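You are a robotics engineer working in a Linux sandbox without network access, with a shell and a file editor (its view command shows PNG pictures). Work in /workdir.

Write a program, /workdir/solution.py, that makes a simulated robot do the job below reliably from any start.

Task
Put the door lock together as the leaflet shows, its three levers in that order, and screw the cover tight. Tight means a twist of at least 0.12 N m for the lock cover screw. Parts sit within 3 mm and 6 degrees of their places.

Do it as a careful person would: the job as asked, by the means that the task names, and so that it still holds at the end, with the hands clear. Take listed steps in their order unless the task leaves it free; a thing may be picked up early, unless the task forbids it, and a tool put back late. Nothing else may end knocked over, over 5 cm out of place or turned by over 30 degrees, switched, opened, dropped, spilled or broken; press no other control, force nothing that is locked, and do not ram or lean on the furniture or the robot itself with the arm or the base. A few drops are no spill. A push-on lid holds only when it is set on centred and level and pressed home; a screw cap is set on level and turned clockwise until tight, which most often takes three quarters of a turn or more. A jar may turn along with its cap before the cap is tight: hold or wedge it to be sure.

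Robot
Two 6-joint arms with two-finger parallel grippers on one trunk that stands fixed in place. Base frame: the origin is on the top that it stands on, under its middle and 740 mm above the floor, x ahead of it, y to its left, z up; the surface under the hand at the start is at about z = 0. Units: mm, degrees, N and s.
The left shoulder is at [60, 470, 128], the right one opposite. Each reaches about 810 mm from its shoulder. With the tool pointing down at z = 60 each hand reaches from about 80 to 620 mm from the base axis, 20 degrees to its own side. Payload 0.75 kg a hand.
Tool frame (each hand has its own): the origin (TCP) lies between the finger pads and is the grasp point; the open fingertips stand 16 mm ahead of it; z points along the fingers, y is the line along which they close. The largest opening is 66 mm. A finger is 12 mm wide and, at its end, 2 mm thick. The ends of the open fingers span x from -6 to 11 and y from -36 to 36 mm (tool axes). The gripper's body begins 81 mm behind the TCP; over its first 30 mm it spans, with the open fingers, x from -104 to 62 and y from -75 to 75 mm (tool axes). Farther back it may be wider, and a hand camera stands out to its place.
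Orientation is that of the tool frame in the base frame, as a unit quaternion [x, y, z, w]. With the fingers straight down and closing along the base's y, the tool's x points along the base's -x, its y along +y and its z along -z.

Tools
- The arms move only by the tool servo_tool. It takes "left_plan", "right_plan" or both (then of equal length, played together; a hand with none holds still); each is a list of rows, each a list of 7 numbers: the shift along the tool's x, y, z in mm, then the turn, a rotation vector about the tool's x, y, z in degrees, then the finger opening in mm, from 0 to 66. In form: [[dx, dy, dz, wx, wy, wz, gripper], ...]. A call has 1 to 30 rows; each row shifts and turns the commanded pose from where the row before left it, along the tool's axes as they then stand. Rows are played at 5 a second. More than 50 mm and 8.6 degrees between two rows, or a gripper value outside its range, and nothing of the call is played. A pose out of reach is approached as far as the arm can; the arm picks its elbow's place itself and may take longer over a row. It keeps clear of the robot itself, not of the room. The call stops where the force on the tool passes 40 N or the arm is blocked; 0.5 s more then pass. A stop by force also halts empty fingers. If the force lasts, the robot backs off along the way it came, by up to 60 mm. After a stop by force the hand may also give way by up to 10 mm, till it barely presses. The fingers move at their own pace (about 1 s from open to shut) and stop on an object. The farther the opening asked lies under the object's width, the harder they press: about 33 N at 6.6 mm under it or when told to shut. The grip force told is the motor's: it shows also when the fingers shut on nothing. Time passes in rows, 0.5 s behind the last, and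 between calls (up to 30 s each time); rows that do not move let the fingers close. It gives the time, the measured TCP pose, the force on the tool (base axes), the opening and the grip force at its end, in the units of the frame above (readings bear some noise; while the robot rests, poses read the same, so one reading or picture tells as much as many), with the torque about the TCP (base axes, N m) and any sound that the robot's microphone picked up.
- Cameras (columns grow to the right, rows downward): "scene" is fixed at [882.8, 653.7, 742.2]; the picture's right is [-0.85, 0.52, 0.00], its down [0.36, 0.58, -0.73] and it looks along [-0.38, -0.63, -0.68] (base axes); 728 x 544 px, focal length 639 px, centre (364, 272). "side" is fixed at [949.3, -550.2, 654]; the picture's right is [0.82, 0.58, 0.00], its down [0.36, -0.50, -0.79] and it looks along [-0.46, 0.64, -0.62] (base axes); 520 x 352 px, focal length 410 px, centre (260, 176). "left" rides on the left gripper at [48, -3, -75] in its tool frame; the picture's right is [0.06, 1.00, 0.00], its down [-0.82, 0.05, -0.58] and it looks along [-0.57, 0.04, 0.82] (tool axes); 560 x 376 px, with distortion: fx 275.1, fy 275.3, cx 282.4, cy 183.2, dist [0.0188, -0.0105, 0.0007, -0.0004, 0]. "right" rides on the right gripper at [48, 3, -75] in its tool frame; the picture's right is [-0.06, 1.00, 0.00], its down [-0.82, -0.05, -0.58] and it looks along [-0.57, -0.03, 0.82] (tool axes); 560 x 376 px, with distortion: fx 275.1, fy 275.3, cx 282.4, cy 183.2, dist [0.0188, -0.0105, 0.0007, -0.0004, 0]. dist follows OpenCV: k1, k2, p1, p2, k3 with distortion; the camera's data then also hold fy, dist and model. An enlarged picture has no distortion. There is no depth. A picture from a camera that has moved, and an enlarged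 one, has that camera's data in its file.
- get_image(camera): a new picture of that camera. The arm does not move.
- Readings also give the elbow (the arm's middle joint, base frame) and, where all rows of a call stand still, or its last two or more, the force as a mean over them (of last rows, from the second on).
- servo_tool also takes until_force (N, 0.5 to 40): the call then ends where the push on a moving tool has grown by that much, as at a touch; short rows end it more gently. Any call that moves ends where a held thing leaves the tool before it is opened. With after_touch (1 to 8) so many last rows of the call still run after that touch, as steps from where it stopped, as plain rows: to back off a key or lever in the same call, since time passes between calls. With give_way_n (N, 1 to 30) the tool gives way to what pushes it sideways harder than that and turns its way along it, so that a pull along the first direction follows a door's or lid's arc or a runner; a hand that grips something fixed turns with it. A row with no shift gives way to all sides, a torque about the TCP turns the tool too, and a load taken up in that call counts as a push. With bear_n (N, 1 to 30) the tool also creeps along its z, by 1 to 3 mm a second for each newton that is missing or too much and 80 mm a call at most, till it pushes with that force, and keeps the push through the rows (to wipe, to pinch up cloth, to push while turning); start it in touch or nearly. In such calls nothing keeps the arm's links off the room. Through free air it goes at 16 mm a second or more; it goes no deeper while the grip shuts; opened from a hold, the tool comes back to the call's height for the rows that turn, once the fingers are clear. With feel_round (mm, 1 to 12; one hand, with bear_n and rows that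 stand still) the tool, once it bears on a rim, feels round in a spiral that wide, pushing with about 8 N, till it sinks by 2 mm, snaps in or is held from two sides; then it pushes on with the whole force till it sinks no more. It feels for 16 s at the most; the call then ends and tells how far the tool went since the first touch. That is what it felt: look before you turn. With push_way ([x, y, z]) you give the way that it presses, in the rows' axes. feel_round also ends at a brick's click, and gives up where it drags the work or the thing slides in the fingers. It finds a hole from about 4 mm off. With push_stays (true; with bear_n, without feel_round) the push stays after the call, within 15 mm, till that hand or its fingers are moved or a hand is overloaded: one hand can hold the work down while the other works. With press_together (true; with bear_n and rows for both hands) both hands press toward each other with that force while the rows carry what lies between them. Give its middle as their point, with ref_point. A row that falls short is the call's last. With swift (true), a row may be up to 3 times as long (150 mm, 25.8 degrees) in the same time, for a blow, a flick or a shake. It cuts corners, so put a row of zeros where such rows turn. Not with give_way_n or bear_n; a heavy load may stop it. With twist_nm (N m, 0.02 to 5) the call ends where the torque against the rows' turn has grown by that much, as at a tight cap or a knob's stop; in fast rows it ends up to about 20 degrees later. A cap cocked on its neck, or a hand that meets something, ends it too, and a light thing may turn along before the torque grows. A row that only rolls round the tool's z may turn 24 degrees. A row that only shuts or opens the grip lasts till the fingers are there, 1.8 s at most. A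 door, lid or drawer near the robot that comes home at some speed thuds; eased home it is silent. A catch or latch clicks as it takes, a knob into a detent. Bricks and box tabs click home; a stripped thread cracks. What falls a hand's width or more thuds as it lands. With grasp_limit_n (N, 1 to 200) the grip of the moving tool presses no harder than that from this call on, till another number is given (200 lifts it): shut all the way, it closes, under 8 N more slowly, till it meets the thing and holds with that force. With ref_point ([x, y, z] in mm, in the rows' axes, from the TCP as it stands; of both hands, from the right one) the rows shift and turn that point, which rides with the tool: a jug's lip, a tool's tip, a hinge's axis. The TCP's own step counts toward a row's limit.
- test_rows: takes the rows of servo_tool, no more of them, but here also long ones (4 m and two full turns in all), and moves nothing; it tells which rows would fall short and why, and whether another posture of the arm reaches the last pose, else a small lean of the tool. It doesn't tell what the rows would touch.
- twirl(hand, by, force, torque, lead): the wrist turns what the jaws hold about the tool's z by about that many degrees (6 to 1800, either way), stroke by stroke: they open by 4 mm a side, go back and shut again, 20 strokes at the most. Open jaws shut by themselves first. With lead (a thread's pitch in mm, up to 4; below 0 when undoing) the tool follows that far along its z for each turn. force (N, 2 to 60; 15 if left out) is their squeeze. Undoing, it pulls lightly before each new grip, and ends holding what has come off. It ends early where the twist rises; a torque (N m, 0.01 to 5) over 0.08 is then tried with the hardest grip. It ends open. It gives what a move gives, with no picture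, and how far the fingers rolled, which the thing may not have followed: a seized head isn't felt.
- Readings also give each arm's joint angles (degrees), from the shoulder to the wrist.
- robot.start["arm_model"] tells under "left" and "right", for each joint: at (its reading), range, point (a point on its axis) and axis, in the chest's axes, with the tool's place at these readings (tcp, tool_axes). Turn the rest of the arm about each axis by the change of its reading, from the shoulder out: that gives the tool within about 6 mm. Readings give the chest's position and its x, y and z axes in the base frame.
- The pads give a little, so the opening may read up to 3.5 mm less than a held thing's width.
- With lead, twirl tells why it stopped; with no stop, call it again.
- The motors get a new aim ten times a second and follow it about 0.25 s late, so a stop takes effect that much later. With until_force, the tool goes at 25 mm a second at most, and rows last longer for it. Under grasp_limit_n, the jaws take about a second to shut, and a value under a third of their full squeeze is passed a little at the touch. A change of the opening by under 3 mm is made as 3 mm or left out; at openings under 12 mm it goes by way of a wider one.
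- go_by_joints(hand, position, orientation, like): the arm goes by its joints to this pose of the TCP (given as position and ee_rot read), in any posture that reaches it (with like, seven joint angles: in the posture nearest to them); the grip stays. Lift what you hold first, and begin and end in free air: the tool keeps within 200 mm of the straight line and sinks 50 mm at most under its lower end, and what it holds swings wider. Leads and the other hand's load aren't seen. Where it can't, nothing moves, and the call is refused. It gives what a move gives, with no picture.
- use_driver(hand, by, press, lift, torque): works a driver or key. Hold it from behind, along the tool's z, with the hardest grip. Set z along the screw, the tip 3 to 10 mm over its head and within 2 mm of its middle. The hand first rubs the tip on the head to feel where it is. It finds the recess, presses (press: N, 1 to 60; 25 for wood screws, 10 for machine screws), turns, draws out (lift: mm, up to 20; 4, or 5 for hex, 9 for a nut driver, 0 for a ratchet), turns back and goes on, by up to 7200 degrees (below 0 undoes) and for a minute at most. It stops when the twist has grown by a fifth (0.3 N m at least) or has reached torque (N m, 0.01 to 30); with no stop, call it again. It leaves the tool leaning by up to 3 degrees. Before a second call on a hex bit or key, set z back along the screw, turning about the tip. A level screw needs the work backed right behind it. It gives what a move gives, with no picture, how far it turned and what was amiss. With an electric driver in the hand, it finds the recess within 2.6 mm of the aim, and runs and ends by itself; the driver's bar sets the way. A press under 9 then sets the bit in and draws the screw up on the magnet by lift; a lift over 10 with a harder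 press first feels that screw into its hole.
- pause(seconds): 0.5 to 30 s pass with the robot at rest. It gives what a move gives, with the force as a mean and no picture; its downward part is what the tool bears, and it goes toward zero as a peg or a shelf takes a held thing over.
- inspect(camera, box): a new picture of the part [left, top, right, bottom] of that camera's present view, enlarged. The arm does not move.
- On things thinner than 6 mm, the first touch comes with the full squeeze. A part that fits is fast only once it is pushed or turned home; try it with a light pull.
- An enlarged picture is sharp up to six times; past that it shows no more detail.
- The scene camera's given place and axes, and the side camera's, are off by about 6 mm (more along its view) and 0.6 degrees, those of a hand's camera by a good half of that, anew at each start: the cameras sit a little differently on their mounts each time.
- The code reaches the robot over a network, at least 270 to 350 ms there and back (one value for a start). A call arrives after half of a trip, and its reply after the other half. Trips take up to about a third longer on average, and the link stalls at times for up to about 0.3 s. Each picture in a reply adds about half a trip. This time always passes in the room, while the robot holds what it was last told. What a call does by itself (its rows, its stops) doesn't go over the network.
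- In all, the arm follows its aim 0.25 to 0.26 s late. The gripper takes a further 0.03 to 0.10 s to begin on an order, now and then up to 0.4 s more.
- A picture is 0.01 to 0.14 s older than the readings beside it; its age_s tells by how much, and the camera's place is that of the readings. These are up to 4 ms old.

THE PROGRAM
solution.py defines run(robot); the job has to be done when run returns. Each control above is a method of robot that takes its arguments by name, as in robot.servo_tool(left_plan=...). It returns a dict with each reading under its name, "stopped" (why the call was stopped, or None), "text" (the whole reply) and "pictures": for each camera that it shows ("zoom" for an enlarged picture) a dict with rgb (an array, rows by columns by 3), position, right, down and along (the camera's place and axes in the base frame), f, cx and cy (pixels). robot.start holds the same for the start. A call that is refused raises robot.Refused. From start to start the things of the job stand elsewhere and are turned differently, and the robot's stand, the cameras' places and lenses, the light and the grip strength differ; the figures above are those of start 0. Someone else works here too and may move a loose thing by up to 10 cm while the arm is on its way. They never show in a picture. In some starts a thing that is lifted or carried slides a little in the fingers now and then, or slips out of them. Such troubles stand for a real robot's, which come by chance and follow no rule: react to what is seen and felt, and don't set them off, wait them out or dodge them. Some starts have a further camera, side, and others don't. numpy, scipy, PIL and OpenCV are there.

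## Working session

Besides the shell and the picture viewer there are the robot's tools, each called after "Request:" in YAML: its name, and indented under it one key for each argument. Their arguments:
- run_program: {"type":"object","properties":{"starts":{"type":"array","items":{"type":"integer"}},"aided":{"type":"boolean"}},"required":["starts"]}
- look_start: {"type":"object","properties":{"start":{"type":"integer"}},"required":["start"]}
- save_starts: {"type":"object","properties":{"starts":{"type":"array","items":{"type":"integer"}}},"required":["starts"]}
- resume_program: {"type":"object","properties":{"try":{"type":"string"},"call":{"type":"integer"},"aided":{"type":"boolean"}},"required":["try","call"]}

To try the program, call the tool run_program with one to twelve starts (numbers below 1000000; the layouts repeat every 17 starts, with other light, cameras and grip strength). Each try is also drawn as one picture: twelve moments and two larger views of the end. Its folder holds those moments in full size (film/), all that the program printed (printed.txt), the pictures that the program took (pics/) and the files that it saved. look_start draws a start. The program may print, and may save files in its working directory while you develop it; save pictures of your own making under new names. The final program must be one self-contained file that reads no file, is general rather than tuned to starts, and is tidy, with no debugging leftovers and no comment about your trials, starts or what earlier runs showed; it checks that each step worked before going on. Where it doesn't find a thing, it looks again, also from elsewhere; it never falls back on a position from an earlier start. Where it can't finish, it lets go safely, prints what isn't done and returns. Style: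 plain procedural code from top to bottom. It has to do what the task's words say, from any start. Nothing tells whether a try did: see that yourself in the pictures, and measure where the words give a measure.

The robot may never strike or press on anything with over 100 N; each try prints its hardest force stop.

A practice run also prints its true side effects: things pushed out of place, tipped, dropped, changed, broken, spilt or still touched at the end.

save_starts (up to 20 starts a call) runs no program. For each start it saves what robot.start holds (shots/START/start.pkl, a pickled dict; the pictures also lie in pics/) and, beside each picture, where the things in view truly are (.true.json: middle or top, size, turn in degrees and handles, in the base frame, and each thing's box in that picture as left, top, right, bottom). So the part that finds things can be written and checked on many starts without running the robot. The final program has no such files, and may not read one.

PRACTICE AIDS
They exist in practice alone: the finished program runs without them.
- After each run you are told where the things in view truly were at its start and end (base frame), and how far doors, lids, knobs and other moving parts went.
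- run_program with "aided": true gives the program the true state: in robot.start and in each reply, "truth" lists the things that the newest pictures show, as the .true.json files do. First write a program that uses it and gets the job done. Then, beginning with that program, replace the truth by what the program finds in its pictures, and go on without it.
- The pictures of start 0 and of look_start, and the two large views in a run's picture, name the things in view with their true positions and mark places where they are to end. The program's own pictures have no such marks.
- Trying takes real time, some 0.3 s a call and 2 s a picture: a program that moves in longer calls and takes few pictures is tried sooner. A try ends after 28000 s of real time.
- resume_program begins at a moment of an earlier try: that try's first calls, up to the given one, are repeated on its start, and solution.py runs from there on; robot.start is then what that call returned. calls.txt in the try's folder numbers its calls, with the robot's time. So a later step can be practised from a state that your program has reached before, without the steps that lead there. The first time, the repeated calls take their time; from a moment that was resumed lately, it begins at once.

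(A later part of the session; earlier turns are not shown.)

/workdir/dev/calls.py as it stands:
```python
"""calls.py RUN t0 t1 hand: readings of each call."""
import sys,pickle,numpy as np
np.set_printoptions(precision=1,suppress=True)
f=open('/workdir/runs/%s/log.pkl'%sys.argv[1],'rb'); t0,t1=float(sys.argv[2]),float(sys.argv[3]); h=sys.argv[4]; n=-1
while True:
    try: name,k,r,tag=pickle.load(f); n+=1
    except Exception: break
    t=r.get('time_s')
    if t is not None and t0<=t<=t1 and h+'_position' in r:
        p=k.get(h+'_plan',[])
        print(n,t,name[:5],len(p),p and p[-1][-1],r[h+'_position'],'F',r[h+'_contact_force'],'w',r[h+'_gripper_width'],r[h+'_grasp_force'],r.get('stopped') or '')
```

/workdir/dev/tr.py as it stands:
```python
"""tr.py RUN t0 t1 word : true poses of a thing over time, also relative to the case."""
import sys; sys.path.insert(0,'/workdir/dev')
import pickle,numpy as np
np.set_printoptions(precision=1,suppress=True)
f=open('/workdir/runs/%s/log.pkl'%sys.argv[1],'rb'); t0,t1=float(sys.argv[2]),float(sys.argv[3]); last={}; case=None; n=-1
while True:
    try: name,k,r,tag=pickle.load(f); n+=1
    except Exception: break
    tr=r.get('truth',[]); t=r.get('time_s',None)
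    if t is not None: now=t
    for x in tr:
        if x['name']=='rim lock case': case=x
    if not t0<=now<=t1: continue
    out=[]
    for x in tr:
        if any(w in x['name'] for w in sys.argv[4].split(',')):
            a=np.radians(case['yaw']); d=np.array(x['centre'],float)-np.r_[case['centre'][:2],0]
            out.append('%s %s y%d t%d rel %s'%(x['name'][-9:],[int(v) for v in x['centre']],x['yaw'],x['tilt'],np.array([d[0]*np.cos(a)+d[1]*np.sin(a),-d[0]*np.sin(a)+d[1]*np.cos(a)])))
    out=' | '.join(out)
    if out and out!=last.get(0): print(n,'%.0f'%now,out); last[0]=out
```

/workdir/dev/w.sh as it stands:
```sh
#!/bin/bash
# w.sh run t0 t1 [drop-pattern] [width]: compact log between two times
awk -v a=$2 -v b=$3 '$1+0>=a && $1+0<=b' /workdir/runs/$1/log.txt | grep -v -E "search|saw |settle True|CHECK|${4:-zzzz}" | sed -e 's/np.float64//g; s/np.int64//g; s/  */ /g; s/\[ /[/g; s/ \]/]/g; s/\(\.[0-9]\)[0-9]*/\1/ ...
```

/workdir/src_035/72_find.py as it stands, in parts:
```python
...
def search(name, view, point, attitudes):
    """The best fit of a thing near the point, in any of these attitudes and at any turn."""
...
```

```bash
cd /workdir; for s in 188 193 194 195 196 197 198 199 200 201 203; do echo "## $s"; awk '/==== 9/{f=1} /==== 11/{f=0} f' runs/035_start$s/log.txt | grep -e 'stroke' -e '!! fit_screw' -e '====' -e DRAGGED -e 'PUT DOWN' -e settle -e 'REVIEW' | python -c "
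import sys,re
out=[];last=''
for l in sys.stdin:
    t=l.split()[0].split('.')[0]
    if 'settle' in l:
        m=re.search(r'settle (\w+) calls (\d+) \[(.*)\]',l); v=[float(x) for x in m.group(3).split()]; last='%s%s'%(m.group(2),'' if m.group(1)=='True' else 'F(%.1f,%.1f)'%((v[0]**2+v[1]**2)**.5,v[2]))
    elif 'stroke' in l: out.append(last)
    elif '!!' in l: out.append('|%s !!%s|'%(t,l.split('fit_screw')[1].strip()[:75]))
    elif 'REVIEW' in l: out.append('R%s%s'%(t,'+' if 'True' in l else '-'))
    else: out.append('|%s %s|'%(t,' '.join(l.split()[1:3])))
print(' '.join(out)[:900])"; done
```

```text
## 188
|861 ==== 9| |888 !!the first screw is not where it was| |970 !!the first screw is not where it was| R1045+ 1 10 5 10 5 7 4 8 R1223+ |1223 ==== 10| |1264 PUT DOWN| R1337+ 1 6 4 5 4 2 3 0 R1474+
## 193
|988 ==== 9| |1033 PUT DOWN| R1121- R1195+ 4 1 4 1 2 2 0 |1325 !!the left arm was stopped: stopped in row 15 (left hand): the held thing lef| |1330 ==== 10| |1373 PUT DOWN| R1452+ 2 2 6 1 0 7 5 10 5 0 1 R1648+
## 194
|969 ==== 9| |1015 PUT DOWN| R1116+ 3 8 2 0 1 3 2 3 R1254+ |1254 ==== 10| |1290 DRAGGED [411.44| |1317 DRAGGED [408.99| |1345 DRAGGED [425.2| |1399 DRAGGED [354.83| R1480+ 11 5 8 4 0 7 3 7 R1644+
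## 195
|751 ==== 9| R827+ 1 6 2 1 4 3 3 2 R962+ |962 ==== 10| |1005 PUT DOWN| R1096+ 1 5 0 3 2 4 2 4 R1231+
## 196
|743 ==== 9| |781 PUT DOWN| R862+ 1 7 7 4 3 3 1 |998 !!the left arm was stopped: stopped in row 13 (left hand): the held thing lef| |1003 ==== 10| |1031 !!the fingers did not get hold of the second screw| |1040 !!the second screw is not where it was| |1088 PUT DOWN| R1165+ 1 1 1 4 2 3 8 0 R1296+
## 197
|868 ==== 9| R987+ 3 3 1 3 1 4 4 2 R1119+ |1119 ==== 10| |1154 DRAGGED [438.44| |1194 DRAGGED [442.54| |1229 DRAGGED [441.72| |1255 DRAGGED [439.48| |1280 DRAGGED [438.88| |1305 DRAGGED [438.74| |1325 PUT DOWN| |1371 DRAGGED [443.92| |1415 DRAGGED [443.55| |1439 DRAGGED [443.31| |1464 DRAGGED [442.7| |1491 DRAGGED [442.55| |1517 DRAGGED [442.57| R1581+ |1611 DRAGGED [442.5| |1637 DRAGGED [442.52| |1662 DRAGGED [442.32| |1687 DRAGGED [441.66| |1711 DRAGGED [441.64| |1735 DRAGGED [441.65| 10 |1789 !!the second screw is not where it was| |1832 DRAGGED [441.46| |1860 DRAGGED [441.59| |1885 DRAGGED [441.7| |1910 DRAGGED [441.54| |1935 DRAGGED [441.53| |1960 DRAGGED [441.49| R2041+ |2072 DRAGGED [440.9| |2096 DRAGGED [440.84| |2122 DRAGGED [441.09| |2146 DRAGGED [440.8| |2171 DRAGGED [441.03| |2195 DRAGGED [440.94| 7 1 3 11 7 |2333 !!the second screw is not where it was| |2339 ==== END|
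## 198
|889 ==== 9| |952 DRAGGED [381.65| |1004 PUT DOWN| |1058 DRAGGED [385.22| R1121+ 10 2 1 10 1 0 1 3 R1259+ |1259 ==== 10| |1296 DRAGGED [402.18| |1304 !!the second screw is not where it was| |1351 PUT DOWN| R1425+ 1 3 4 2 3 1 7 6 R1561+
## 199
|687 ==== 9| |726 PUT DOWN| R807+ 1 1 5 1 0 1 4 3 R932+ |932 ==== 10| R1001+ 1 6 1 1 2 0 1 |1111 !!the left arm was stopped: stopped in row 15 (left hand): the held thing lef|
## 200
|1143 ==== 9| R1204+ 5 1 1 0 3 0 2 3 R1325+ |1325 ==== 10| |1377 PUT DOWN| R1456+ 2 2 5 1 6 3 11 |1596 !!the left arm was stopped: stopped in row 15 (left hand): the held thing lef|
## 201
|842 ==== 9| |900 PUT DOWN| |904 !!the left arm was stopped: stopped in row 5 (left hand): the held thing left| |956 PUT DOWN| R1043+ 4 7 3 7 5 3 1 4 R1192+ |1192 ==== 10| R1256+ 6 4 3 6 1 3 1 5 R1403+
## 203
|805 ==== 9| |844 PUT DOWN| R922+ 1 3 5 2 2 3 1 3 R1054+ |1054 ==== 10| |1067 !!the second screw lies otherwise than it seemed| |1121 !!the second screw offers the left hand no grip| |1172 PUT DOWN| |1215 !!the left arm was stopped: stopped in row 6 (left hand): the held thing left| R1285+ 3 3 2 5 1 3 2 6 R1422+
```

```bash
cd /workdir; grep -h -e 'DRAG ' -e '====' -e '!! fit_screw' -e 'ENTER.*screw' runs/035_start197/log.txt | cut -c1-130 | awk '$1>680' | head -24;  for s in 194 198; do echo "## $s"; grep -h -e 'DRAG' -e '====' -e '!! fit_screw' -e 'ENTER.*screw' runs/035_start$s/log.txt | cut -c1-130 | awk '$1>830 && $1<1420 || /ENTER/'; done; dev/w.sh 035_start197 1150 1200 | grep -v -e search | cut -c1-150 | head -30
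```

```text
 693.8 ==== 8 fitting the cover real 1193
 693.8 DRAG right case [414.62 -27.33   5.72] -> [414.62 128.67   5.72] 13
 750.3 DRAG left case [419.61 107.52   6.08] -> [419.61 131.52   6.08] 2
 868.1 ==== 9 fitting the first screw real 1541
1119.8 ==== 10 fitting the second screw real 2168
1119.8 DRAG left cover [415.05 134.71   4.69] -> [385.05  98.71  94.69] 16
1161.9 DRAG right cover [438.73  68.21  12.67] -> [388.73  92.21  90.67] 13
1203.8 DRAG left cover [442.64  72.89  14.96] -> [392.64  96.89  92.96] 13
1229.5 DRAG left cover [442.02  73.45  15.44] -> [402.02  97.45  93.44] 13
1255.5 DRAG left cover [439.67  75.58  16.72] -> [399.67  99.58  94.72] 13
1280.6 DRAG left cover [439.19  76.15  16.96] -> [399.19 100.15  94.96] 13
1310.6 ENTER #310 second screw left [ 591.76  261.13   11.18 -101.93   74.47]
1342.2 ENTER #314 second screw left [407.75 571.01   1.92   3.61  74.86]
1342.2 DRAG left cover [438.8   76.65  17.28] -> [408.8  100.65  95.28] 13
1378.4 DRAG right cover [444.19  67.02  16.51] -> [394.19  91.02  94.51] 13
1415.4 DRAG right cover [443.63  66.57  16.67] -> [393.63  90.57  94.67] 13
1439.5 DRAG right cover [443.27  66.39  16.8 ] -> [393.27  90.39  94.8 ] 13
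1464.7 DRAG right cover [442.76  65.62  17.05] -> [402.76 101.62  95.05] 13
1491.6 DRAG right cover [442.87  65.41  16.91] -> [402.87 101.41  94.91] 13
1588.8 DRAG right cover [442.57  65.39  16.86] -> [402.57 101.39  94.86] 13
1611.7 DRAG right cover [442.57  65.78  16.97] -> [402.57 101.78  94.97] 13
1637.2 DRAG right cover [442.55  65.76  16.98] -> [402.55 101.76  94.98] 13
1662.4 DRAG right cover [442.3   65.26  16.74] -> [402.3  101.26  94.74] 13
1687.1 DRAG right cover [441.8   64.21  16.13] -> [401.8  100.21  94.13] 13
## 194
  23.3 ENTER #13 first screw scene [531.3  201.25  10.88  12.78  73.54]
  23.3 ENTER #14 second screw scene [609.15 323.81  10.96  10.87  75.79]
 841.2 ==== 8 fitting the cover real 1447
 851.5 DRAG left case [380.55  -1.02   2.67] -> [380.55  70.98   2.67] 6
 882.0 DRAGGED [377.89  68.65   2.9 ]
 969.5 ==== 9 fitting the first screw real 1654
1034.0 ENTER #236 first screw left [413.86 517.63   1.91  -1.13  74.53]
1254.0 ==== 10 fitting the second screw real 2205
1254.0 DRAG left cover [374.03  73.8   -0.86] -> [374.03  37.8   77.14] 13
1290.2 DRAGGED [411.44  24.36  32.52]
1290.2 DRAG left cover [412.26  24.22  32.57] -> [372.26  36.22  80.57] 8
1317.1 DRAGGED [408.99  27.81  33.32]
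1317.1 DRAG left cover [409.32  27.52  33.39] -> [379.32  39.52  87.39] 9
1345.2 DRAGGED [425.2   20.93  38.72]
1345.2 DRAG left cover [425.8   20.79  38.73] -> [365.8   32.79  80.73] 7
1399.1 DRAGGED [354.83  26.74  48.59]
## 198
  21.9 ENTER #12 first screw scene [429.27 336.02  10.94 -53.79  74.66]
  21.9 ENTER #13 second screw scene [410.9  195.72  11.01 109.6   76.09]
 243.3 ENTER #24 first screw left [410.18 185.93  11.02 110.66  76.03]
 889.5 ==== 9 fitting the first screw real 1691
 893.4 DRAG left cover [378.42  51.06  88.51] -> [378.42  27.06  88.51] 2
 952.5 DRAGGED [381.65  27.98  90.28]
1027.8 ENTER #224 first screw left [412.33 537.47   1.91   2.37  74.55]
1027.8 DRAG left cover [382.45  27.72  90.15] -> [382.45  63.72  90.15] 3
1058.1 DRAGGED [385.22  68.27  91.49]
1259.8 ==== 10 fitting the second screw real 2542
1259.8 DRAG left cover [378.44  72.42  86.95] -> [398.44  48.42  92.95] 2
1296.9 DRAGGED [402.18  51.16  96.12]
1304.7 !! fit_screw the second screw is not where it was
1307.5 ENTER #311 second screw left [422.53 319.06  22.34 -51.51  73.81]
1365.3 ENTER #317 second screw left [421.83 529.12   1.9    1.45  74.32]
1154 #260 case left True 
1154 DRAGGED [438.4 68.2 12.6]
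1154 #261 case scene True 
1154 #262 tool board scene True 
1154 best_grip left cover 10.1 w 22.2 37 lean 30 [2. 2. 9.]
1154 best_grip right cover 7.5 w 22.2 37 lean 30 [3.9 2.5 5.5]
1161 DRAG right cover [438.7 68.2 12.6] -> [388.7 92.2 90.6] 13
1168 #263 cover right True 
1174 #264 cover right True 
1180 grasp right [442.7 70.9 49.3] F [1.4 4.1 3.3] M [-0.1 0. 0] w 20.8 33.1 None
1182 drag step [1.6 2.7 18.5] case [441.4 69.4 31.2] F [-0.4 2.1 -1.3]
1182 #265 case scene True 
1184 drag step [3.9 5.2 -0.1] case [442.3 73.2 12.6] F [-12.7 -14.4 1.2]
1184 #266 case scene True 
1186 drag step [0.4 0.7 2.1] case [442.8 73.2 17] F [1.3 5.9 1.5]
1186 #267 case scene True 
1188 drag step [0.1 -0.4 0.3] case [442.6 72.6 15.3] F [-8.9 -7.7 -0.3]
1188 #268 case scene True 
1194 #269 case right True 
1194 DRAGGED [442.5 71.9 15.2]
1194 #270 case scene True 
1194 #271 tool board scene True 
1194 best_grip left cover 9.1 w 22.2 37 lean 30 [2. 2. 9.]
1194 best_grip right cover 8 w 22.2 37 lean 40 [4.4 2.6 5.9]
```

```bash
cd /workdir; dev/w.sh 035_start193 1440 1650 | grep -e stroke -e REVIEW | cut -c1-150; python dev/calls.py 035_start193 1556 1585 left | cut -c1-150; echo; dev/w.sh 035_start188 861 975 | grep -v -e search -e '#' | cut -c1-170 | head -30
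```

```text
1452 REVIEW second screw True [-0.2 0.7 0.1 3.6 0.8 0.4]
1475 stroke 230 w 7.8 z 48.8 [([435, 114, 44], 29, 0), ([349, 128, 48], -16, 0)] ([403, 116, 25], -180, 0)
1488 stroke 230 w 7.8 z 48.1 [([435, 114, 44], 29, 0), ([349, 128, 47], 119, 0)] ([403, 116, 25], -180, 0)
1508 stroke 230 w 7.8 z 48.6 [([435, 114, 44], 29, 0), ([349, 128, 47], -106, 0)] ([403, 116, 25], -180, 0)
1520 stroke 230 w 7.8 z 48.9 [([435, 115, 44], 28, 0), ([349, 130, 46], 30, 0)] ([403, 117, 25], 179, 0)
1531 stroke 230 w 7.8 z 49.3 [([434, 115, 44], 28, 0), ([348, 131, 46], 167, 0)] ([402, 118, 25], 179, 0)
1552 stroke 230 w 7.8 z 49.4 [([434, 116, 44], 28, 0), ([348, 132, 46], -60, 0)] ([402, 119, 25], 179, 0)
1570 stroke 230 w 7.8 z 47.5 [([433, 116, 44], 27, 0), ([347, 133, 45], 75, 0)] ([401, 119, 25], 178, 0)
1595 stroke 230 w 7.4 z 47.4 [([432, 117, 44], 26, 0), ([347, 135, 44], -146, 0)] ([400, 120, 25], 177, 0)
1613 stroke 230 w 7.8 z 47.3 [([432, 117, 44], 26, 0), ([347, 135, 44], -13, 0)] ([400, 120, 25], 177, 0)
1624 stroke 230 w 7.8 z 47.3 [([432, 117, 44], 26, 0), ([347, 135, 44], -160, 0)] ([400, 120, 25], 177, 0)
1637 stroke 88 w 7.8 z 48.6 [([432, 117, 44], 26, 0), ([347, 135, 44], -163, 0)] ([400, 121, 25], 177, 0)
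1648 REVIEW second screw True [0 -0 -4.6 0.3 0.3 -0.1]
951 1557.8 servo 15 17.0 [344.5, 126.5, 70.4] F [-0.4, 0.4, -1.0] w 16.7 0.1 
953 1559.9 servo 2 17.0 [343.4, 127.1, 65.9] F [1.8, -0.5, 8.1] w 16.7 0.2 
954 1561.2 servo 2 17.0 [342.2, 129.2, 66.4] F [2.5, -3.1, -0.3] w 16.7 0.0 
955 1562.6 servo 2 17.0 [344.8, 127.0, 68.5] F [-0.1, -0.8, -1.5] w 16.7 0.0 
956 1563.9 servo 2 17.0 [344.4, 128.3, 67.0] F [-1.6, 2.3, 0.2] w 16.7 0.1 
957 1565.2 servo 2 17.0 [343.7, 128.4, 66.1] F [0.7, 0.1, 3.9] w 16.7 0.1 
958 1566.6 servo 1 0.0 [343.0, 128.9, 66.0] F [0.2, 0.3, 3.7] w 7.8 32.9 
959 1570.5 servo 15 0.0 [342.0, 126.1, 66.2] F [1.4, -2.1, 4.2] w 7.8 33.2 
960 1571.8 servo 1 17.0 [340.3, 127.2, 66.1] F [0.2, -1.7, 6.1] w 16.7 0.1 
961 1575.7 servo 15 17.0 [337.3, 119.7, 66.4] F [3.4, -7.3, 0.3] w 17.1 1.2 
963 1577.8 servo 3 17.0 [337.6, 120.4, 66.8] F [3.6, -10.0, -4.1] w 16.7 0.0 
964 1579.3 servo 3 17.0 [337.6, 120.7, 66.8] F [4.0, -10.9, -2.1] w 16.7 0.1 
965 1580.6 servo 2 17.0 [342.4, 129.7, 67.3] F [3.7, -3.8, -0.9] w 16.7 0.1 
966 1581.9 servo 2 17.0 [345.9, 133.6, 65.9] F [-3.7, 4.4, 2.4] w 17.1 0.9 
967 1583.2 servo 2 17.0 [345.9, 132.8, 66.1] F [-3.8, 4.5, 2.3] w 17.1 0.5 
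968 1584.5 servo 2 17.0 [346.4, 130.4, 66.1] F [-2.5, 1.8, -0.3] w 16.7 0.0 

861 REVIEW cover True [0. 0. 0. 0. -0. -0.]
861 ==== 9 fitting the first screw real 1509
865 best_grip left first screw 8.2 w 9 14 lean 27 [0.2 -0.5 11.4]
865 best_grip left first screw 6.9 w 15 30 lean 10 [0.4 -2.2 6.4]
888 !! bring_in the first screw is not where it was
888 !! fit_part the first screw is not where it was
888 !! fit_screw the first screw is not where it was
894 LOCATE first screw [438.7 216.5 10.9]
900 best_grip left first screw 2.6 w 9 24 lean 27 [-0. -0.5 11.3]
915 grasp left [504 187.8 11.7] F [1.5 -0.4 5.7] M [0 -0 -0] w 8 28.5 None
917 seat_plan first screw cost 3 drop 0 lean 48
917 put_plan first screw cost 6.2 [420. 497.1 1.7 -5.6 56.]
929 at seat first screw [-0.4 4.5 22.9 1.6 -0.8 -0] ('TRUE', [-0.4, 4.6, 23], 'tilt', 3)
935 at seat first screw [0.1 -1.5 9.8 0.2 -0.6 -0.2] ('TRUE', [-1.2, -2.4, 11], 'tilt', 3)
946 sink first screw [-0.5 -0 5.1 -0.1 0 -0] F [1. 0.1 1.3] ('TRUE', [-1.7, -0.2, 6], 'tilt', 3)
947 sink first screw [-0.8 0.4 4.9 0 -0 0.1] F [0.5 1.7 2.8] ('TRUE', [-1.7, -0.2, 6], 'tilt', 3)
948 sink first screw [-0.8 0.9 4.9 0.2 0 0.1] F [-0.9 1.7 6.] ('TRUE', [-1.7, -0.2, 6], 'tilt', 2)
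949 sink first screw [0.7 1.2 4 0.4 -0.1 0.2] F [1.5 -0.7 6.6] ('TRUE', [-0.5, 0.5, 5], 'tilt', 7)
951 sink first screw [0.7 1.2 3.9 0.3 0 -0] F [-1. 0.8 5.1] ('TRUE', [-0.5, 0.5, 5], 'tilt', 7)
952 sink first screw [0.8 1.2 3.9 0.3 0 -0.1] F [-0.2 -1. 4.9] ('TRUE', [-0.5, 0.5, 5], 'tilt', 7)
953 sink first screw [1 1 2.9 0.3 0. -0.3] F [-0.6 -0.7 1.5] ('TRUE', [-0.5, 0.5, 4], 'tilt', 7)
954 sink first screw [1.3 0.6 1.4 0.2 -0 -0.3] F [-0.1 -0.8 4.2] ('TRUE', [0.2, -0.7, 3], 'tilt', 8)
956 sink first screw [1.4 0.7 1.3 0.2 -0.1 -0.3] F [-1.7 0.4 5.1] ('TRUE', [0.5, 0.2, 3], 'tilt', 7)
957 sink first screw [-0.6 0 0.3 0.3 0 -0.1] F [-1.2 0.3 5.5] ('TRUE', [-1.9, -1.2, 3], 'tilt', 4)
958 sink first screw [-0.4 0.3 0.2 0.3 0 -0.1] F [-0.7 1.1 6.] ('TRUE', [-1.9, -1.2, 3], 'tilt', 3)
959 sink first screw [-0.3 0.5 0.1 0.3 0 -0.1] F [-1. 0.2 5.6] ('TRUE', [-1.7, -0.2, 3], 'tilt', 3)
959 at seat first screw [0.7 2 0.1 0.6 0.1 -0.3] ('TRUE', [-1.7, -0.2, 3], 'tilt', 3)
970 !! review the first screw is not where it was
970 !! bring_in the first screw is not where it was
970 !! fit_part the first screw is not where it was
```

```bash
cd /workdir; python dev/tr.py 035_start188 928 1000 case,screw | cut -c1-200 | awk '!s[$3$4$5$6$7$8$9$10$11$12$13$14$15$16$17$18$19$20$21$22]++' | head -20; python dev/calls.py 035_start188 936 968 left | cut -c1-120; grep -n observe runs/035_start188/log.txt | awk -F: '$2+0>928 && $2+0<971' | cut -c1-90 | tr '\n' ';' | sed 's/  */ /g; s/observe//g'
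```

```text
619 929 lock case [422, 48, 25] y-165 t0 rel [-0.  0.] | ver screw [451, 342, 12] y44 t72 rel [-104.1 -276.5] | ver screw [455, 50, 71] y-122 t3 rel [-32.4   6.6] | rewdriver [391, 282, 57] y-71 t83 r
647 957 lock case [421, 47, 25] y-165 t0 rel [-0.  0.] | ver screw [451, 342, 12] y44 t72 rel [-105.3 -277.2] | ver screw [454, 55, 51] y-117 t4 rel [-33.9   0.8] | rewdriver [391, 282, 57] y-71 t83 r
633 940.0 servo 2 0.0 [455.5, 72.5, 69.4] F [0.0, 0.3, 0.6] w 8.0 28.3 
634 941.2 servo 2 0.0 [455.1, 70.4, 72.6] F [0.8, -0.4, -1.9] w 8.0 28.5 
635 942.5 servo 2 0.0 [455.3, 70.3, 70.4] F [-3.0, 1.7, 0.1] w 8.0 27.8 
636 943.7 servo 2 0.0 [454.0, 70.7, 71.1] F [4.4, -3.2, -1.9] w 8.0 27.8 
637 944.9 servo 2 0.0 [453.7, 69.6, 72.0] F [-3.3, 1.9, 1.2] w 8.0 27.7 
638 946.2 servo 2 0.0 [454.7, 69.8, 68.3] F [1.0, 0.1, 1.3] w 8.0 28.0 
639 947.5 servo 2 0.0 [455.1, 69.5, 68.0] F [0.5, 1.7, 2.8] w 8.0 28.5 
640 948.7 servo 2 0.0 [455.1, 69.1, 67.9] F [-0.9, 1.7, 6.0] w 8.0 27.9 
641 949.9 servo 2 0.0 [453.8, 68.5, 67.0] F [1.5, -0.7, 6.6] w 7.9 27.7 
642 951.1 servo 2 0.0 [453.7, 68.5, 66.9] F [-1.0, 0.8, 5.1] w 7.9 27.6 
643 952.4 servo 2 0.0 [453.6, 68.5, 66.9] F [-0.2, -1.0, 4.9] w 7.9 28.7 
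644 953.6 servo 2 0.0 [453.5, 68.6, 65.9] F [-0.6, -0.7, 1.5] w 7.9 27.5 
645 954.8 servo 2 0.0 [453.1, 68.9, 64.4] F [-0.1, -0.8, 4.2] w 7.9 27.8 
646 956.0 servo 2 0.0 [453.1, 68.8, 64.3] F [-1.7, 0.4, 5.1] w 7.9 28.1 
647 957.3 servo 2 0.0 [454.8, 70.0, 63.3] F [-1.2, 0.3, 5.5] w 7.9 27.6 
648 958.5 servo 2 0.0 [454.7, 69.7, 63.2] F [-0.7, 1.1, 6.0] w 7.9 27.5 
649 959.7 servo 2 0.0 [454.6, 69.5, 63.1] F [-1.0, 0.2, 5.6] w 7.9 28.3 
656 964.7 servo 2 0.0 [453.9, 68.5, 63.6] F [0.4, -0.2, -0.7] w 7.7 28.3 
657 966.0 servo 1 13.0 [453.6, 69.0, 63.1] F [-1.6, 1.0, -0.3] w 12.7 0.1 
775: 929.2  #235 first screw left True ;777: 929.2  #236 case left True ;779: 929.2  #237 cover scene True ;781: 929.2  #238 first screw scene True ;783: 929.2  #239 cover side True ;784: 929.2  #240 first screw side False share 0.00 len 0;786: 929.2  #241 cover right True ;788: 929.2  #242 first screw right True ;790: 929.2  #243 first screw left True ;792: 929.2  #244 cover left True ;795: 935.0  #245 first screw left True ;797: 935.0  #246 case left True ;799: 935.0  #247 cover scene True ;801: 935.0  #248 first screw scene True ;803: 935.0  #249 cover side True ;804: 935.0  #250 first screw side False share 0.00 len 0;806: 935.0  #251 cover right True ;808: 935.0  #252 first screw right True ;810: 935.0  #253 first screw left True ;811: 935.0  #254 cover left False share 0.00 len 0;827: 959.7  #255 first screw left True ;829: 959.7  #256 case left True ;831: 959.7  #257 cover scene True ;832: 959.7  #258 first screw scene False share 0.21 len 170;834: 959.7  #259 cover side True ;835: 959.7  #260 first screw side False share 0.00 len 0;837: 959.7  #261 cover right True ;838: 959.7  #262 first screw right False share 0.34 len 108;840: 959.7  #263 first screw left True ;841: 959.7  #264 cover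 left False share 0.00 len 0;844: 970.1  #265 case left True ;845: 970.1  #266 first screw left False share 0.24 len 949;
```

```bash
cd /workdir; ls; wc -c src/*; cat src/88_drive.py
```

```text
__pycache__
case_ba.pkl
dev
leaf.py
m1.png
m2.png
m3.png
mont.py
pics
plotlay.py
runs
shots
solution.py
src
src_028
src_029
src_033
src_035
start0
  1934 src/10_geometry.py
  4879 src/20_solids.py
 10551 src/30_models.py
  8616 src/40_fit.py
  6868 src/45_search.py
  6207 src/50_belief.py
  6511 src/60_arm.py
  8657 src/70_look.py
  6691 src/72_find.py
  6508 src/75_paths.py
  4725 src/78_locate.py
  9157 src/80_grips.py
  5133 src/82_pick.py
  7323 src/83_regrasp.py
  6217 src/84_seat.py
  7298 src/86_case.py
  5314 src/88_drive.py
  7347 src/90_run.py
119936 total
# ---------------------------------------------------------------- turning the screws

LEAD, HOME = 0.8, 36.2    # the thread's pitch, and the height of a screw's foot when its head bears on the cover
TWIST = 0.22              # N m read at the wrist: the 0.12 asked for, and the most that the wrist's own friction adds


def hole_of(screw, height=0.0):
    """The point this high above the cover, on the screw's axis."""
    return apply(place("case"), (*SEATS[screw][:2, 3], WALL + 2.6 + height))


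def standing(screw):
    """The gap between a screw's head and the cover."""
    return (inv(place("case")) @ place(screw))[2, 3] - HOME


def over_hole(hand, screw, height, roll, tool):
    """The hand with the tool, a frame that rides on it, over the screw's hole; it leans only for want of reach."""
    def pose(height, lean):
        return facing_pose(hand, hole_of(screw, height), lean, roll) @ swing(tool[:3, 2], -UP) @ shift(*-tool[:3, 3])
    span = norm(wrist_of(pose(4, 0)) - shoulder[hand][:3, 3])
    return pose(height, np.clip((span - 586) / 4.3, 0, TILT))


def free_rolls(hand, screw, tool):
    """The first and last roll of the longest clockwise stroke for which the hand has reach and room."""
    def free(roll):
        T = over_hole(hand, screw, 0, roll, tool)
        return bool(effort(hand, T) < np.inf and room(gripper(34), T, partner(hand)) > 15)
    runs = [list(rolls) for good, rolls in itertools.groupby(range(155, -156, -10), free) if good]
    rolls = max(runs, key=len, default=[0])
    if rolls[0] - rolls[-1] < 60:
        raise Trouble("the %s hand has no room to turn the %s" % (hand, screw))
    return rolls[0], rolls[-1]


def bring_holes(hand, screws):
    """Move the case if the hand cannot hold the driver over these screws."""
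    if max(effort(hand, over_hole(hand, screw, 4, 0, inv(HAFT))) for screw in screws) > 6:
        bring_case(hand, screws)


def turn_wrist(hand, degrees):
    send(hand, [command[hand] + (0, 0, 0, 0, 0, degrees * k / 14) for k in range(1, 15)], degrees=23)


def run_down(hand, screw):
    """Spin a screw that stands in its hole down to the cover with the fingertips."""
    pinch, left = shift(-2.5, 0, 0) @ DOWN, standing(screw) / LEAD * 360 + 60
    make_way_for(hand)
    first, last = free_rolls(hand, screw, pinch)
    travel(hand, over_hole(hand, screw, 30, first, pinch), 18)
    insist(hand, "cover", 0.42, adrift("cover", 2, 2))
    glide(hand, over_hole(hand, screw, 13, first, pinch), 8)
    settle(hand, over_hole(hand, screw, 12, first, pinch), 1.5, 2)
    while left > 0:
        insist(hand, "cover", 0.42)
        settle(hand, over_hole(hand, screw, max(0.7, standing(screw) / 2), first, pinch), 0.9, 0.7, 1, 12)
        if not 6 < set_fingers(hand, 0) < 10.5:
            break
        stroke = min(first - last, left + 30)
        sunk, left = np.clip(standing(screw), 0, LEAD * stroke / 370), left - 0.97 * stroke
        believe(screw, shift(*SEATS[screw][:2, 3], HOME + standing(screw) - sunk), (0.2, 0.2, 1, 1, 1, 1), on="case")
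        loosen("case", (2.5, 2.5, 0, 0, 0, 1.5))
        turn_wrist(hand, stroke)
        set_fingers(hand, 17)
        turn_wrist(hand, -stroke)
    let_go(hand, 17)
    review(hand, screw)


def engage(hand, screw, roll):
    """Set the driver's tip into the recess of the screw's head."""
    def goal(height):
        return over_hole(hand, screw, standing(screw) + 4.1 + height, roll, state["driver"])
    travel(hand, goal(24))
    for height in (12, 3, 3, 3, 3):
        check_load(hand, "driver")
        insist(hand, "cover", 0.42, adrift("cover", 1, 1))
        look_from_afar("driver", "cover")
        settle(hand, goal(height), 1, 1.5, 0.8)
        if height == 3:
            if settle(hand, goal(-0.8), 1, 0.9, 1, 6, free=False):
                return
            glide(hand, goal(7), 5, free=False)
    raise Trouble("the driver does not find the recess of the %s" % screw)


def draw_out(hand):
    """Ease the twist off the driver and lift it; a tip that still binds would take the case along."""
    relax(hand)
    start = place("driver")
    for back in (3, 6, 1, 9):
        eased = start @ rz(back) @ inv(state["driver"])
        glide(hand, eased, 5, free=False)
        pull = -glide(hand, shift(0, 0, 7) @ eased, 3, free=False)[hand + "_contact_force"][2]
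        if pull < 8 and gap(eased, tip(hand))[2] > 3:
            break
    glide(hand, shift(0, 0, 24) @ eased, 5, free=False)


def drive(hand, screw):
    """Press the driver into the screw's head and turn it in small steps. Gives the twist that it then bears."""
    call_witness(hand, hole_of(screw))
    first, last = free_rolls(hand, screw, state["driver"])
    first, twists = min(first, last + 220), [0.0]
    engage(hand, screw, first)
    for down, degrees in [(2.4, 0)] * 3 + [(0, 8)] * ((first - last) // 8):
        off = (hole_of(screw) - place("driver")[:3, 3])[:2]
        if norm(off) > 9 or np.mean(twists[-2:]) > 0.28 or min(twists[-5:]) > TWIST:
            break
        aim = shift(*0.7 * off, -down) @ links(hand, command[hand])[2] @ state["driver"] @ rz(-degrees) @ inv(state["driver"])
        twists.append(-tip(hand)[:3, 2] @ send(hand, [solve(hand, aim)])[hand + "_wrist_torque"])
    loosen("case", (2, 2, 0, 0, 0, 3))
    draw_out(hand)
    return np.mean(twists[-2:])
```

```bash
cd /workdir; cat src/86_case.py src/90_run.py
```

```text
# ---------------------------------------------------------------- bringing the case within a hand's reach


def carried(cells, points):
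    """For each (x, y, yaw) of the case, where these points of its plan, given as complex numbers, come to lie."""
    return cells[:, :1] + 1j * cells[:, 1:2] + points * np.exp(1j * np.radians(cells[:, 2:]))


def span_costs(hand, cells, tips, costs):
    """For each (x, y, yaw) of the case, the least cost of having the hand at any of these poses in the case's frame."""
    wrists, order = wrist_of(tips), np.argsort(costs)
    order = order[np.unique((wrists[order] / 18).round(), axis=0, return_index=True)[1]]
    toward = (complex(*shoulder[hand][:2, 3]) - cells[:, 0] - 1j * cells[:, 1]) * np.exp(-1j * np.radians(cells[:, 2]))
    spans = distance.cdist(np.column_stack([toward.real, toward.imag, np.full(len(cells), shoulder[hand][2, 3])]), wrists[order])
    return (costs[order] + np.interp(spans, (550, 570, 583, 592, 598, 700), (0, 0.3, 1, 2.2, 8, 60))).min(1)


def work_costs(hand, names, cells):
    """For each (x, y, yaw) of the case, the cost of fitting these parts with this hand."""
    total = np.zeros(len(cells))
    for name in names:
        seats = carried(cells, complex(*SEATS[name][:2, 3]))
        total += brushing(hand, np.column_stack([seats.real, seats.imag, np.full(len(cells), 270)]))
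        k, tips, costs = seatable(name)
        poses, _, extra = GRIPS[name]
        picks = np.minimum(effort(hand, place(name) @ poses), 3) if name in state else 0 * extra
        total += span_costs(hand, cells, tips, costs + extra[k] + picks[k] + slant(tips))
        if name in SCREWS:
            leans = np.array([np.eye(4)] + [way @ ry(TILT) for way in around(rz, 30)])
            total += 2 * span_costs(hand, cells, SEATS[name] @ shift(0, 0, 14) @ leans @ HAFT, np.r_[0, np.full(12, 1.5)])
    return total


def bench_room(cells):
    """For each (x, y, yaw) of the case, its gaps to each board, the leaflet, the loose things and those that it hems in."""
    ends = np.array([95 + 70j, -95 + 70j, -95 - 70j, 95 - 70j])
    points = carried(cells, np.linspace(ends, np.roll(ends, 1), 14, endpoint=False).ravel())
    others = {name for name in things() if not set(chain(name)) & {"case", *HANDS}}
    groups = [[name] for name in FURNITURE[1:]] + [SEATS, now["hemmed"]]
    return np.column_stack([gaps_on_bench(points, [corners_of(name) for name in others & set(group)]).min(1) for group in groups])


def case_route(hand, names):
    """Poses that take the case, clear of the other things, to where the hand can fit these parts best."""
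    T = place("case")
    steps = np.arange(-18, 19)
    grid = np.stack(np.meshgrid(T[0, 3] + 10 * steps, T[1, 3] + 12 * steps, heading(T[:3, 0]) + 6 * steps, indexing="ij"), -1)
    here = (18, 18, 18)
    gaps = bench_room(grid.reshape(-1, 3)).reshape(*grid.shape[:3], -1)
    crowding = (((18, 18, 32, 30) - gaps[..., :4]).clip(0) ** 2).sum(-1)
    hindrance = ((34, 70) - gaps[..., 3:]).max(-1).clip(0) ** 2
    allowed = (gaps >= np.minimum((-8, -8, 6, 6, 6), gaps[here])).all(-1) & (grid[..., 0] <= max(T[0, 3], 520))
    toll = np.where(allowed, crowding / 1200, np.inf)
    moves = np.stack(np.meshgrid(*[(-1, 0, 1)] * 3, indexing="ij"), -1)
    fares = norm(moves * (0.04, 0.05, 0.12), axis=-1)
    costs = np.full(toll.shape, np.inf)
    costs[here] = 0
    for _ in range(36):
        costs = np.minimum(costs, ndimage.grey_erosion(costs, structure=-fares, mode="nearest") + toll)
    reached = np.isfinite(costs)
    totals = costs + 1.3 * (costs > 0) + hindrance / 100
    totals[reached] += work_costs(hand, names, grid[reached]) + (crowding[reached] - crowding[here]).clip(0) / 120
    route = [np.unravel_index(totals.argmin(), totals.shape)]
    while route[-1] != here:
        nearby = [tuple(cell) for cell in (route[-1] + moves.reshape(-1, 3)).clip(0, 36)]
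        route.append(min((costs[cell] + fare, cell) for cell, fare in zip(nearby, fares.flat) if cell != route[-1])[1])
    return [shift(*grid[cell][:2], 0) @ rz(grid[cell][2]) for cell in route[-2::-1]]


def slide_case(step, pivot):
    """Take it that the case went along with this step of a point on it."""
    state["case"] = shift(*pivot[:2] + step[:2], 0) @ rz(step[5]) @ shift(*-pivot[:2], 0) @ state["case"]
    slip = np.r_[np.radians(np.cross(UP, state["case"][:3, 3] - pivot)), UP] * (2 + 0.3 * abs(step[5]) + 0.1 * norm(step[:3]))
    loosen("case", np.outer(slip, slip) + np.diag([2.0, 2.0, 0, 0, 0, 0]))


def case_grip(hand, handle, route):
    """The best grip for leading the case along the route."""
    T = place("case")
    grips = inv(T) @ place(handle) @ GRIPS[handle][0]
    step = gap(T, route[min(5, len(route) - 1)])
    spin, arms = 65 * np.radians(step[5]), grips[:, :3, 3] @ T[:3, :3].T
    twist = np.abs(65 * spin - np.cross(arms, step[:3])[:, 2]) / np.hypot(norm(step[:2]), spin)
    efforts = np.array([effort(hand, pose @ grips) for pose in route[:14]])
    return best_grip(hand, handle, GRIPS[handle], 2 * efforts.clip(0, 6).mean(0) + efforts[:4].max(0) / 4 + twist / 20)


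def drag_case(hand, handle, grip, route):
    """Lead the case along as much of the route as one grip allows."""
    reach_for(hand, handle, grip)
    grasp(hand, handle, grip)
    hold, unloaded, stuck = inv(place("case")) @ place(handle) @ grip["pose"], bias[hand], 0
    try:
        while route and stuck < 4:
            T, start = place("case"), tip(hand)
            left = np.array([norm(gap(T, pose) * (1, 1, 0, 0, 0, 1.5)) for pose in route])
            route = route[left.argmin():]
            stuck = 0 if left.argmin() else stuck + 1
            if len(route) == 1 and left.min() < 6:
                break
            goal = route[min(2 + stuck // 2, len(route) - 1)] @ inv(T) @ start
            twist = wrap(gap(start, goal)[5] + heading(start[:2, 1]) - heading((T @ hold)[:2, 1]))
            goal = frame((rz(np.clip(twist, -18, 18)) @ T @ hold)[:3, :3], np.r_[goal[:2, 3], (T @ hold)[2, 3]])
            if effort(hand, goal) == np.inf or room(gripper(width_of(hand)), goal, surroundings(*PARTS, "case")) < 3:
                break
            doubt[hand] = 3 * SCATTER ** 2
            glide(hand, goal, 8)
            slide_case(gap(start, tip(hand)), start[:3, 3])
            if not any(look_at(camera, "case", 0.45) for camera in fixed_cameras() + [hand]):
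                break
    finally:
        bias[hand] = unloaded
        let_go(hand, grip["opening"])
        loosen("case", (1.5, 1.5, 0, 0, 0, 1.5))
    insist(hand, "case", 0.42, adrift("case", 3, 3))


def bring_case(hand, names):
    """Move the case, by a wall or by the cover's boss, until the hand can fit these things with ease."""
    handle = "cover" if seated("cover") else "case"
    for _ in range(6):
        route = case_route(hand, names)
        if not route:
            return
        grips = {mover: case_grip(mover, handle, route) for mover in HANDS}
        mover = min(HANDS, key=lambda mover: grips[mover]["cost"] + 2 * (mover != hand))
        if grips[mover]["cost"] == np.inf:
            return
        make_way_for(mover)
        drag_case(mover, handle, grips[mover], route)
        for camera in fixed_cameras():
            look_at_furniture(camera, place("case")[:3, 3], 140)
# ---------------------------------------------------------------- the job


def hand_for(name):
    if name not in state:
        return "left" if name in ("cover", "driver", *SCREWS) else "right"
    return nearer_hand((2 * place(name) + place("case"))[:3, 3] / 3)


def choose_grip(hand, name, spot):
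    """The best grip on a thing, and what each grip would cost from the next time that it is put down."""
    plans = [seat_costs(hand, name)]
    grip = best_grip(hand, name, GRIPS[name], plans[0])
    while grip["cost"] > len(plans) * TOLL + 1.5 and len(plans) < 4:
        plans.append(detour_costs(hand, name, spot, plans[-1]))
        grip = best_grip(hand, name, GRIPS[name], plans[-1])
    return grip, plans[-2:][0]


def shift_about(hand, name, fumbles):
    """Get a thing that offers no proper grip to lie better: take the case away from it, pinch it anyhow, or rake it."""
    T = place(name)
    if name not in now["hemmed"] and apart(MODELS[name], T, MODELS["case"], place("case"), 50) < 50 and not over("case", T[:3, 3]):
        now["fumbles"][name] = fumbles
        return now["hemmed"].add(name)
    grip = dict(best_grip(hand, name, rough_grips(name), 0), least=0.8)
    if grip["cost"] == np.inf or fumbles % 2:
        rake(hand, name)
    pick(hand, name, grip)
    set_aside(hand, name)


def bring_in(hand, name):
    """Pick a thing up and seat it; where no grip serves for both, put it down so that it lies better."""
    look_over(place(name)[:3, 3], hand=hand)
    look_at_furniture(hand, place(name)[:3, 3], 40)
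    examine(hand, name)
    if judge(name):
        return
    spot, fumbles = free_spot(hand, name), now["fumbles"].get(name, 0)
    grip, later = choose_grip(hand, name, spot)
    now["fumbles"][name] = fumbles + 1
    if grip["cost"] == np.inf or fumbles % 4 > 1:
        return shift_about(hand, name, fumbles)
    pick(hand, name, grip)
    cost, seating, drop = seat_plan(hand, name, seatings(name))
    detour, T = put_plan(hand, name, spot, later) if cost > TOLL else (np.inf, None)
    if detour < cost:
        put_down(hand, name, T)
    elif cost == np.inf:
        raise Trouble("the %s cannot be seated as it lies in the fingers" % name)
    else:
        insert(hand, name, seating, drop)
        review(hand, name)


def fit_part(name):
    locate("case")
    locate(name)
    if not seated(name):
        hand = hand_for(name)
        bring_case(hand, [other for other in PARTS[PARTS.index(name):] if hand_for(other) == hand])
        if name != "cover" or over("case", place(name)[:3, 3]) or check_inside():
            bring_in(hand, name)
    return seated(name)


def check_inside():
    """Before the cover hides them, see that the parts which nothing holds down are still in their seats."""
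    doubtful = [name for name in ("latch", "follower", "spring", LEVERS[-1]) if seated(name)]
    for distance, lean in ((230, 0), (170, 32)):
        if doubtful:
            hand = look_over(place("case")[:3, 3] + 30 * UP, distance, lean)
            insist(hand, "case", 0.42, adrift("case", 2, 2))
            doubtful = [name for name in doubtful if not (look_at(hand, name, 0.42, adrift(name, 1, 3)) and judge(name))]
    now["missed"].update({name: place(name)[:3, 3] for name in doubtful})
    return all(map(fit_part, PARTS[:7]))


def fit_screw(name):
    if not (fit_part("cover") and fit_part(name)):
        return False
    if standing(name) > 0.5:
        hand = hand_for("driver")
        bring_holes(hand, [name])
        run_down(hand, name)
    return seated(name) and standing(name) < 0.5


def stow_driver():
    """Have the driver stand in its block."""
    if "driver" in now["missed"]:
        now["missed"]["tool board"] = place("tool board")[:3, 3]
        locate("tool board")
        block = (place("tool board") @ SEATS["driver"])[:3, 3]
        if find_in_seat("driver", look_over(block + 50 * UP), block):
            del now["missed"]["driver"]
    locate("driver")
    if not seated("driver"):
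        bring_in(nearer_hand(place("driver")[:3, 3]), "driver")
    return seated("driver")


def tighten_screws():
    """Fetch the driver, give each screw its twist and put the driver back."""
    if not (all(map(fit_screw, SCREWS)) and stow_driver()):
        return False
    hand = hand_for("driver")
    bring_holes(hand, SCREWS)
    make_way_for(hand)
    grip = best_grip(hand, "driver", GRIPS["driver"], FROM_BEHIND)
    if grip["cost"] == np.inf:
        miss("driver", "offers the %s hand no grip" % hand)
    pick(hand, "driver", grip)
    for screw in SCREWS * 4:
        if screw not in now["tight"] and drive(hand, screw) >= TWIST:
            now["tight"].add(screw)
    recover()
    return len(now["tight"]) == len(SCREWS)


def recover():
    """Set down what a hand still holds and bring both hands clear."""
    for hand in HANDS:
        load = load_of(hand)
        if load and width_of(hand) < 0.5:
            now["missed"][load] = place(load)[:3, 3]
            forget(load)
        elif load:
            glide(hand, shift(0, 0, max(75 - corners_of(load)[:, 2].min(), 0)) @ tip(hand), 8, free=False)
            set_aside(hand, load)
        if not load_of(hand) and room(gripper(width_of(hand)), tip(hand), surroundings()) < 15:
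            let_go(hand, max(width_of(hand) + 6, opening[hand]))


def set_aside(hand, name):
    """Put the driver into its block if it will go, and anything else down on a free spot in any way that the hand can."""
    if name == "driver" and now["fumbles"].get(name, 0) < 3:
        now["fumbles"][name] = now["fumbles"].get(name, 0) + 1
        locate("tool board")
        if seat_plan(hand, name, SEATS[name][None])[0] < np.inf:
            now["witnesses"].discard(other_hand(hand))
            insert(hand, name, SEATS[name], 0)
            return review(hand, name)
    spot = free_spot(hand, name)
    T = put_plan(hand, name, spot, np.zeros(len(GRIPS[name][0])))[1]
    if T is None:
        T = spot @ on_bench(name, frame(place(name)[:3, :3]))
        T = shift(0, 0, max(2 - apply(T @ inv(state[name]), gripper(width_of(hand))["corners"])[:, 2].min(), 0)) @ T
    put_down(hand, name, T)


def withdraw():
    for hand in HANDS:
        park(hand)
    return True


def persist(step, *arguments, tries=20, seconds=1200):
    """Repeat a step until it tells that its work is done. Gives None then, else the reason for its failure."""
    reason, end = "it did not come right", now["reading"]["time_s"] + seconds
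    while tries and now["reading"]["time_s"] < end:
        tries -= 1
        try:
            recover()
            if step(*arguments):
                return None
        except Exception as trouble:
            reason = trouble
    return reason


STEPS = [("finding the parts", survey), *[("fitting the " + name, fit_part, name) for name in PARTS[:8]],
         *[("fitting the " + name, fit_screw, name) for name in SCREWS],
         ("tightening the screws", tighten_screws), ("putting the driver back", stow_driver)]


def run(robot):
    wake(robot)
    for k, (_, step, *arguments) in enumerate(STEPS):
        reason = persist(step, *arguments)
        if reason:
            print("Not done: %s (%s)." % ("; ".join(title for title, *_ in STEPS[k:]), reason))
            break
    if persist(withdraw, tries=4):
        print("Not done: bringing the hands clear.")
```

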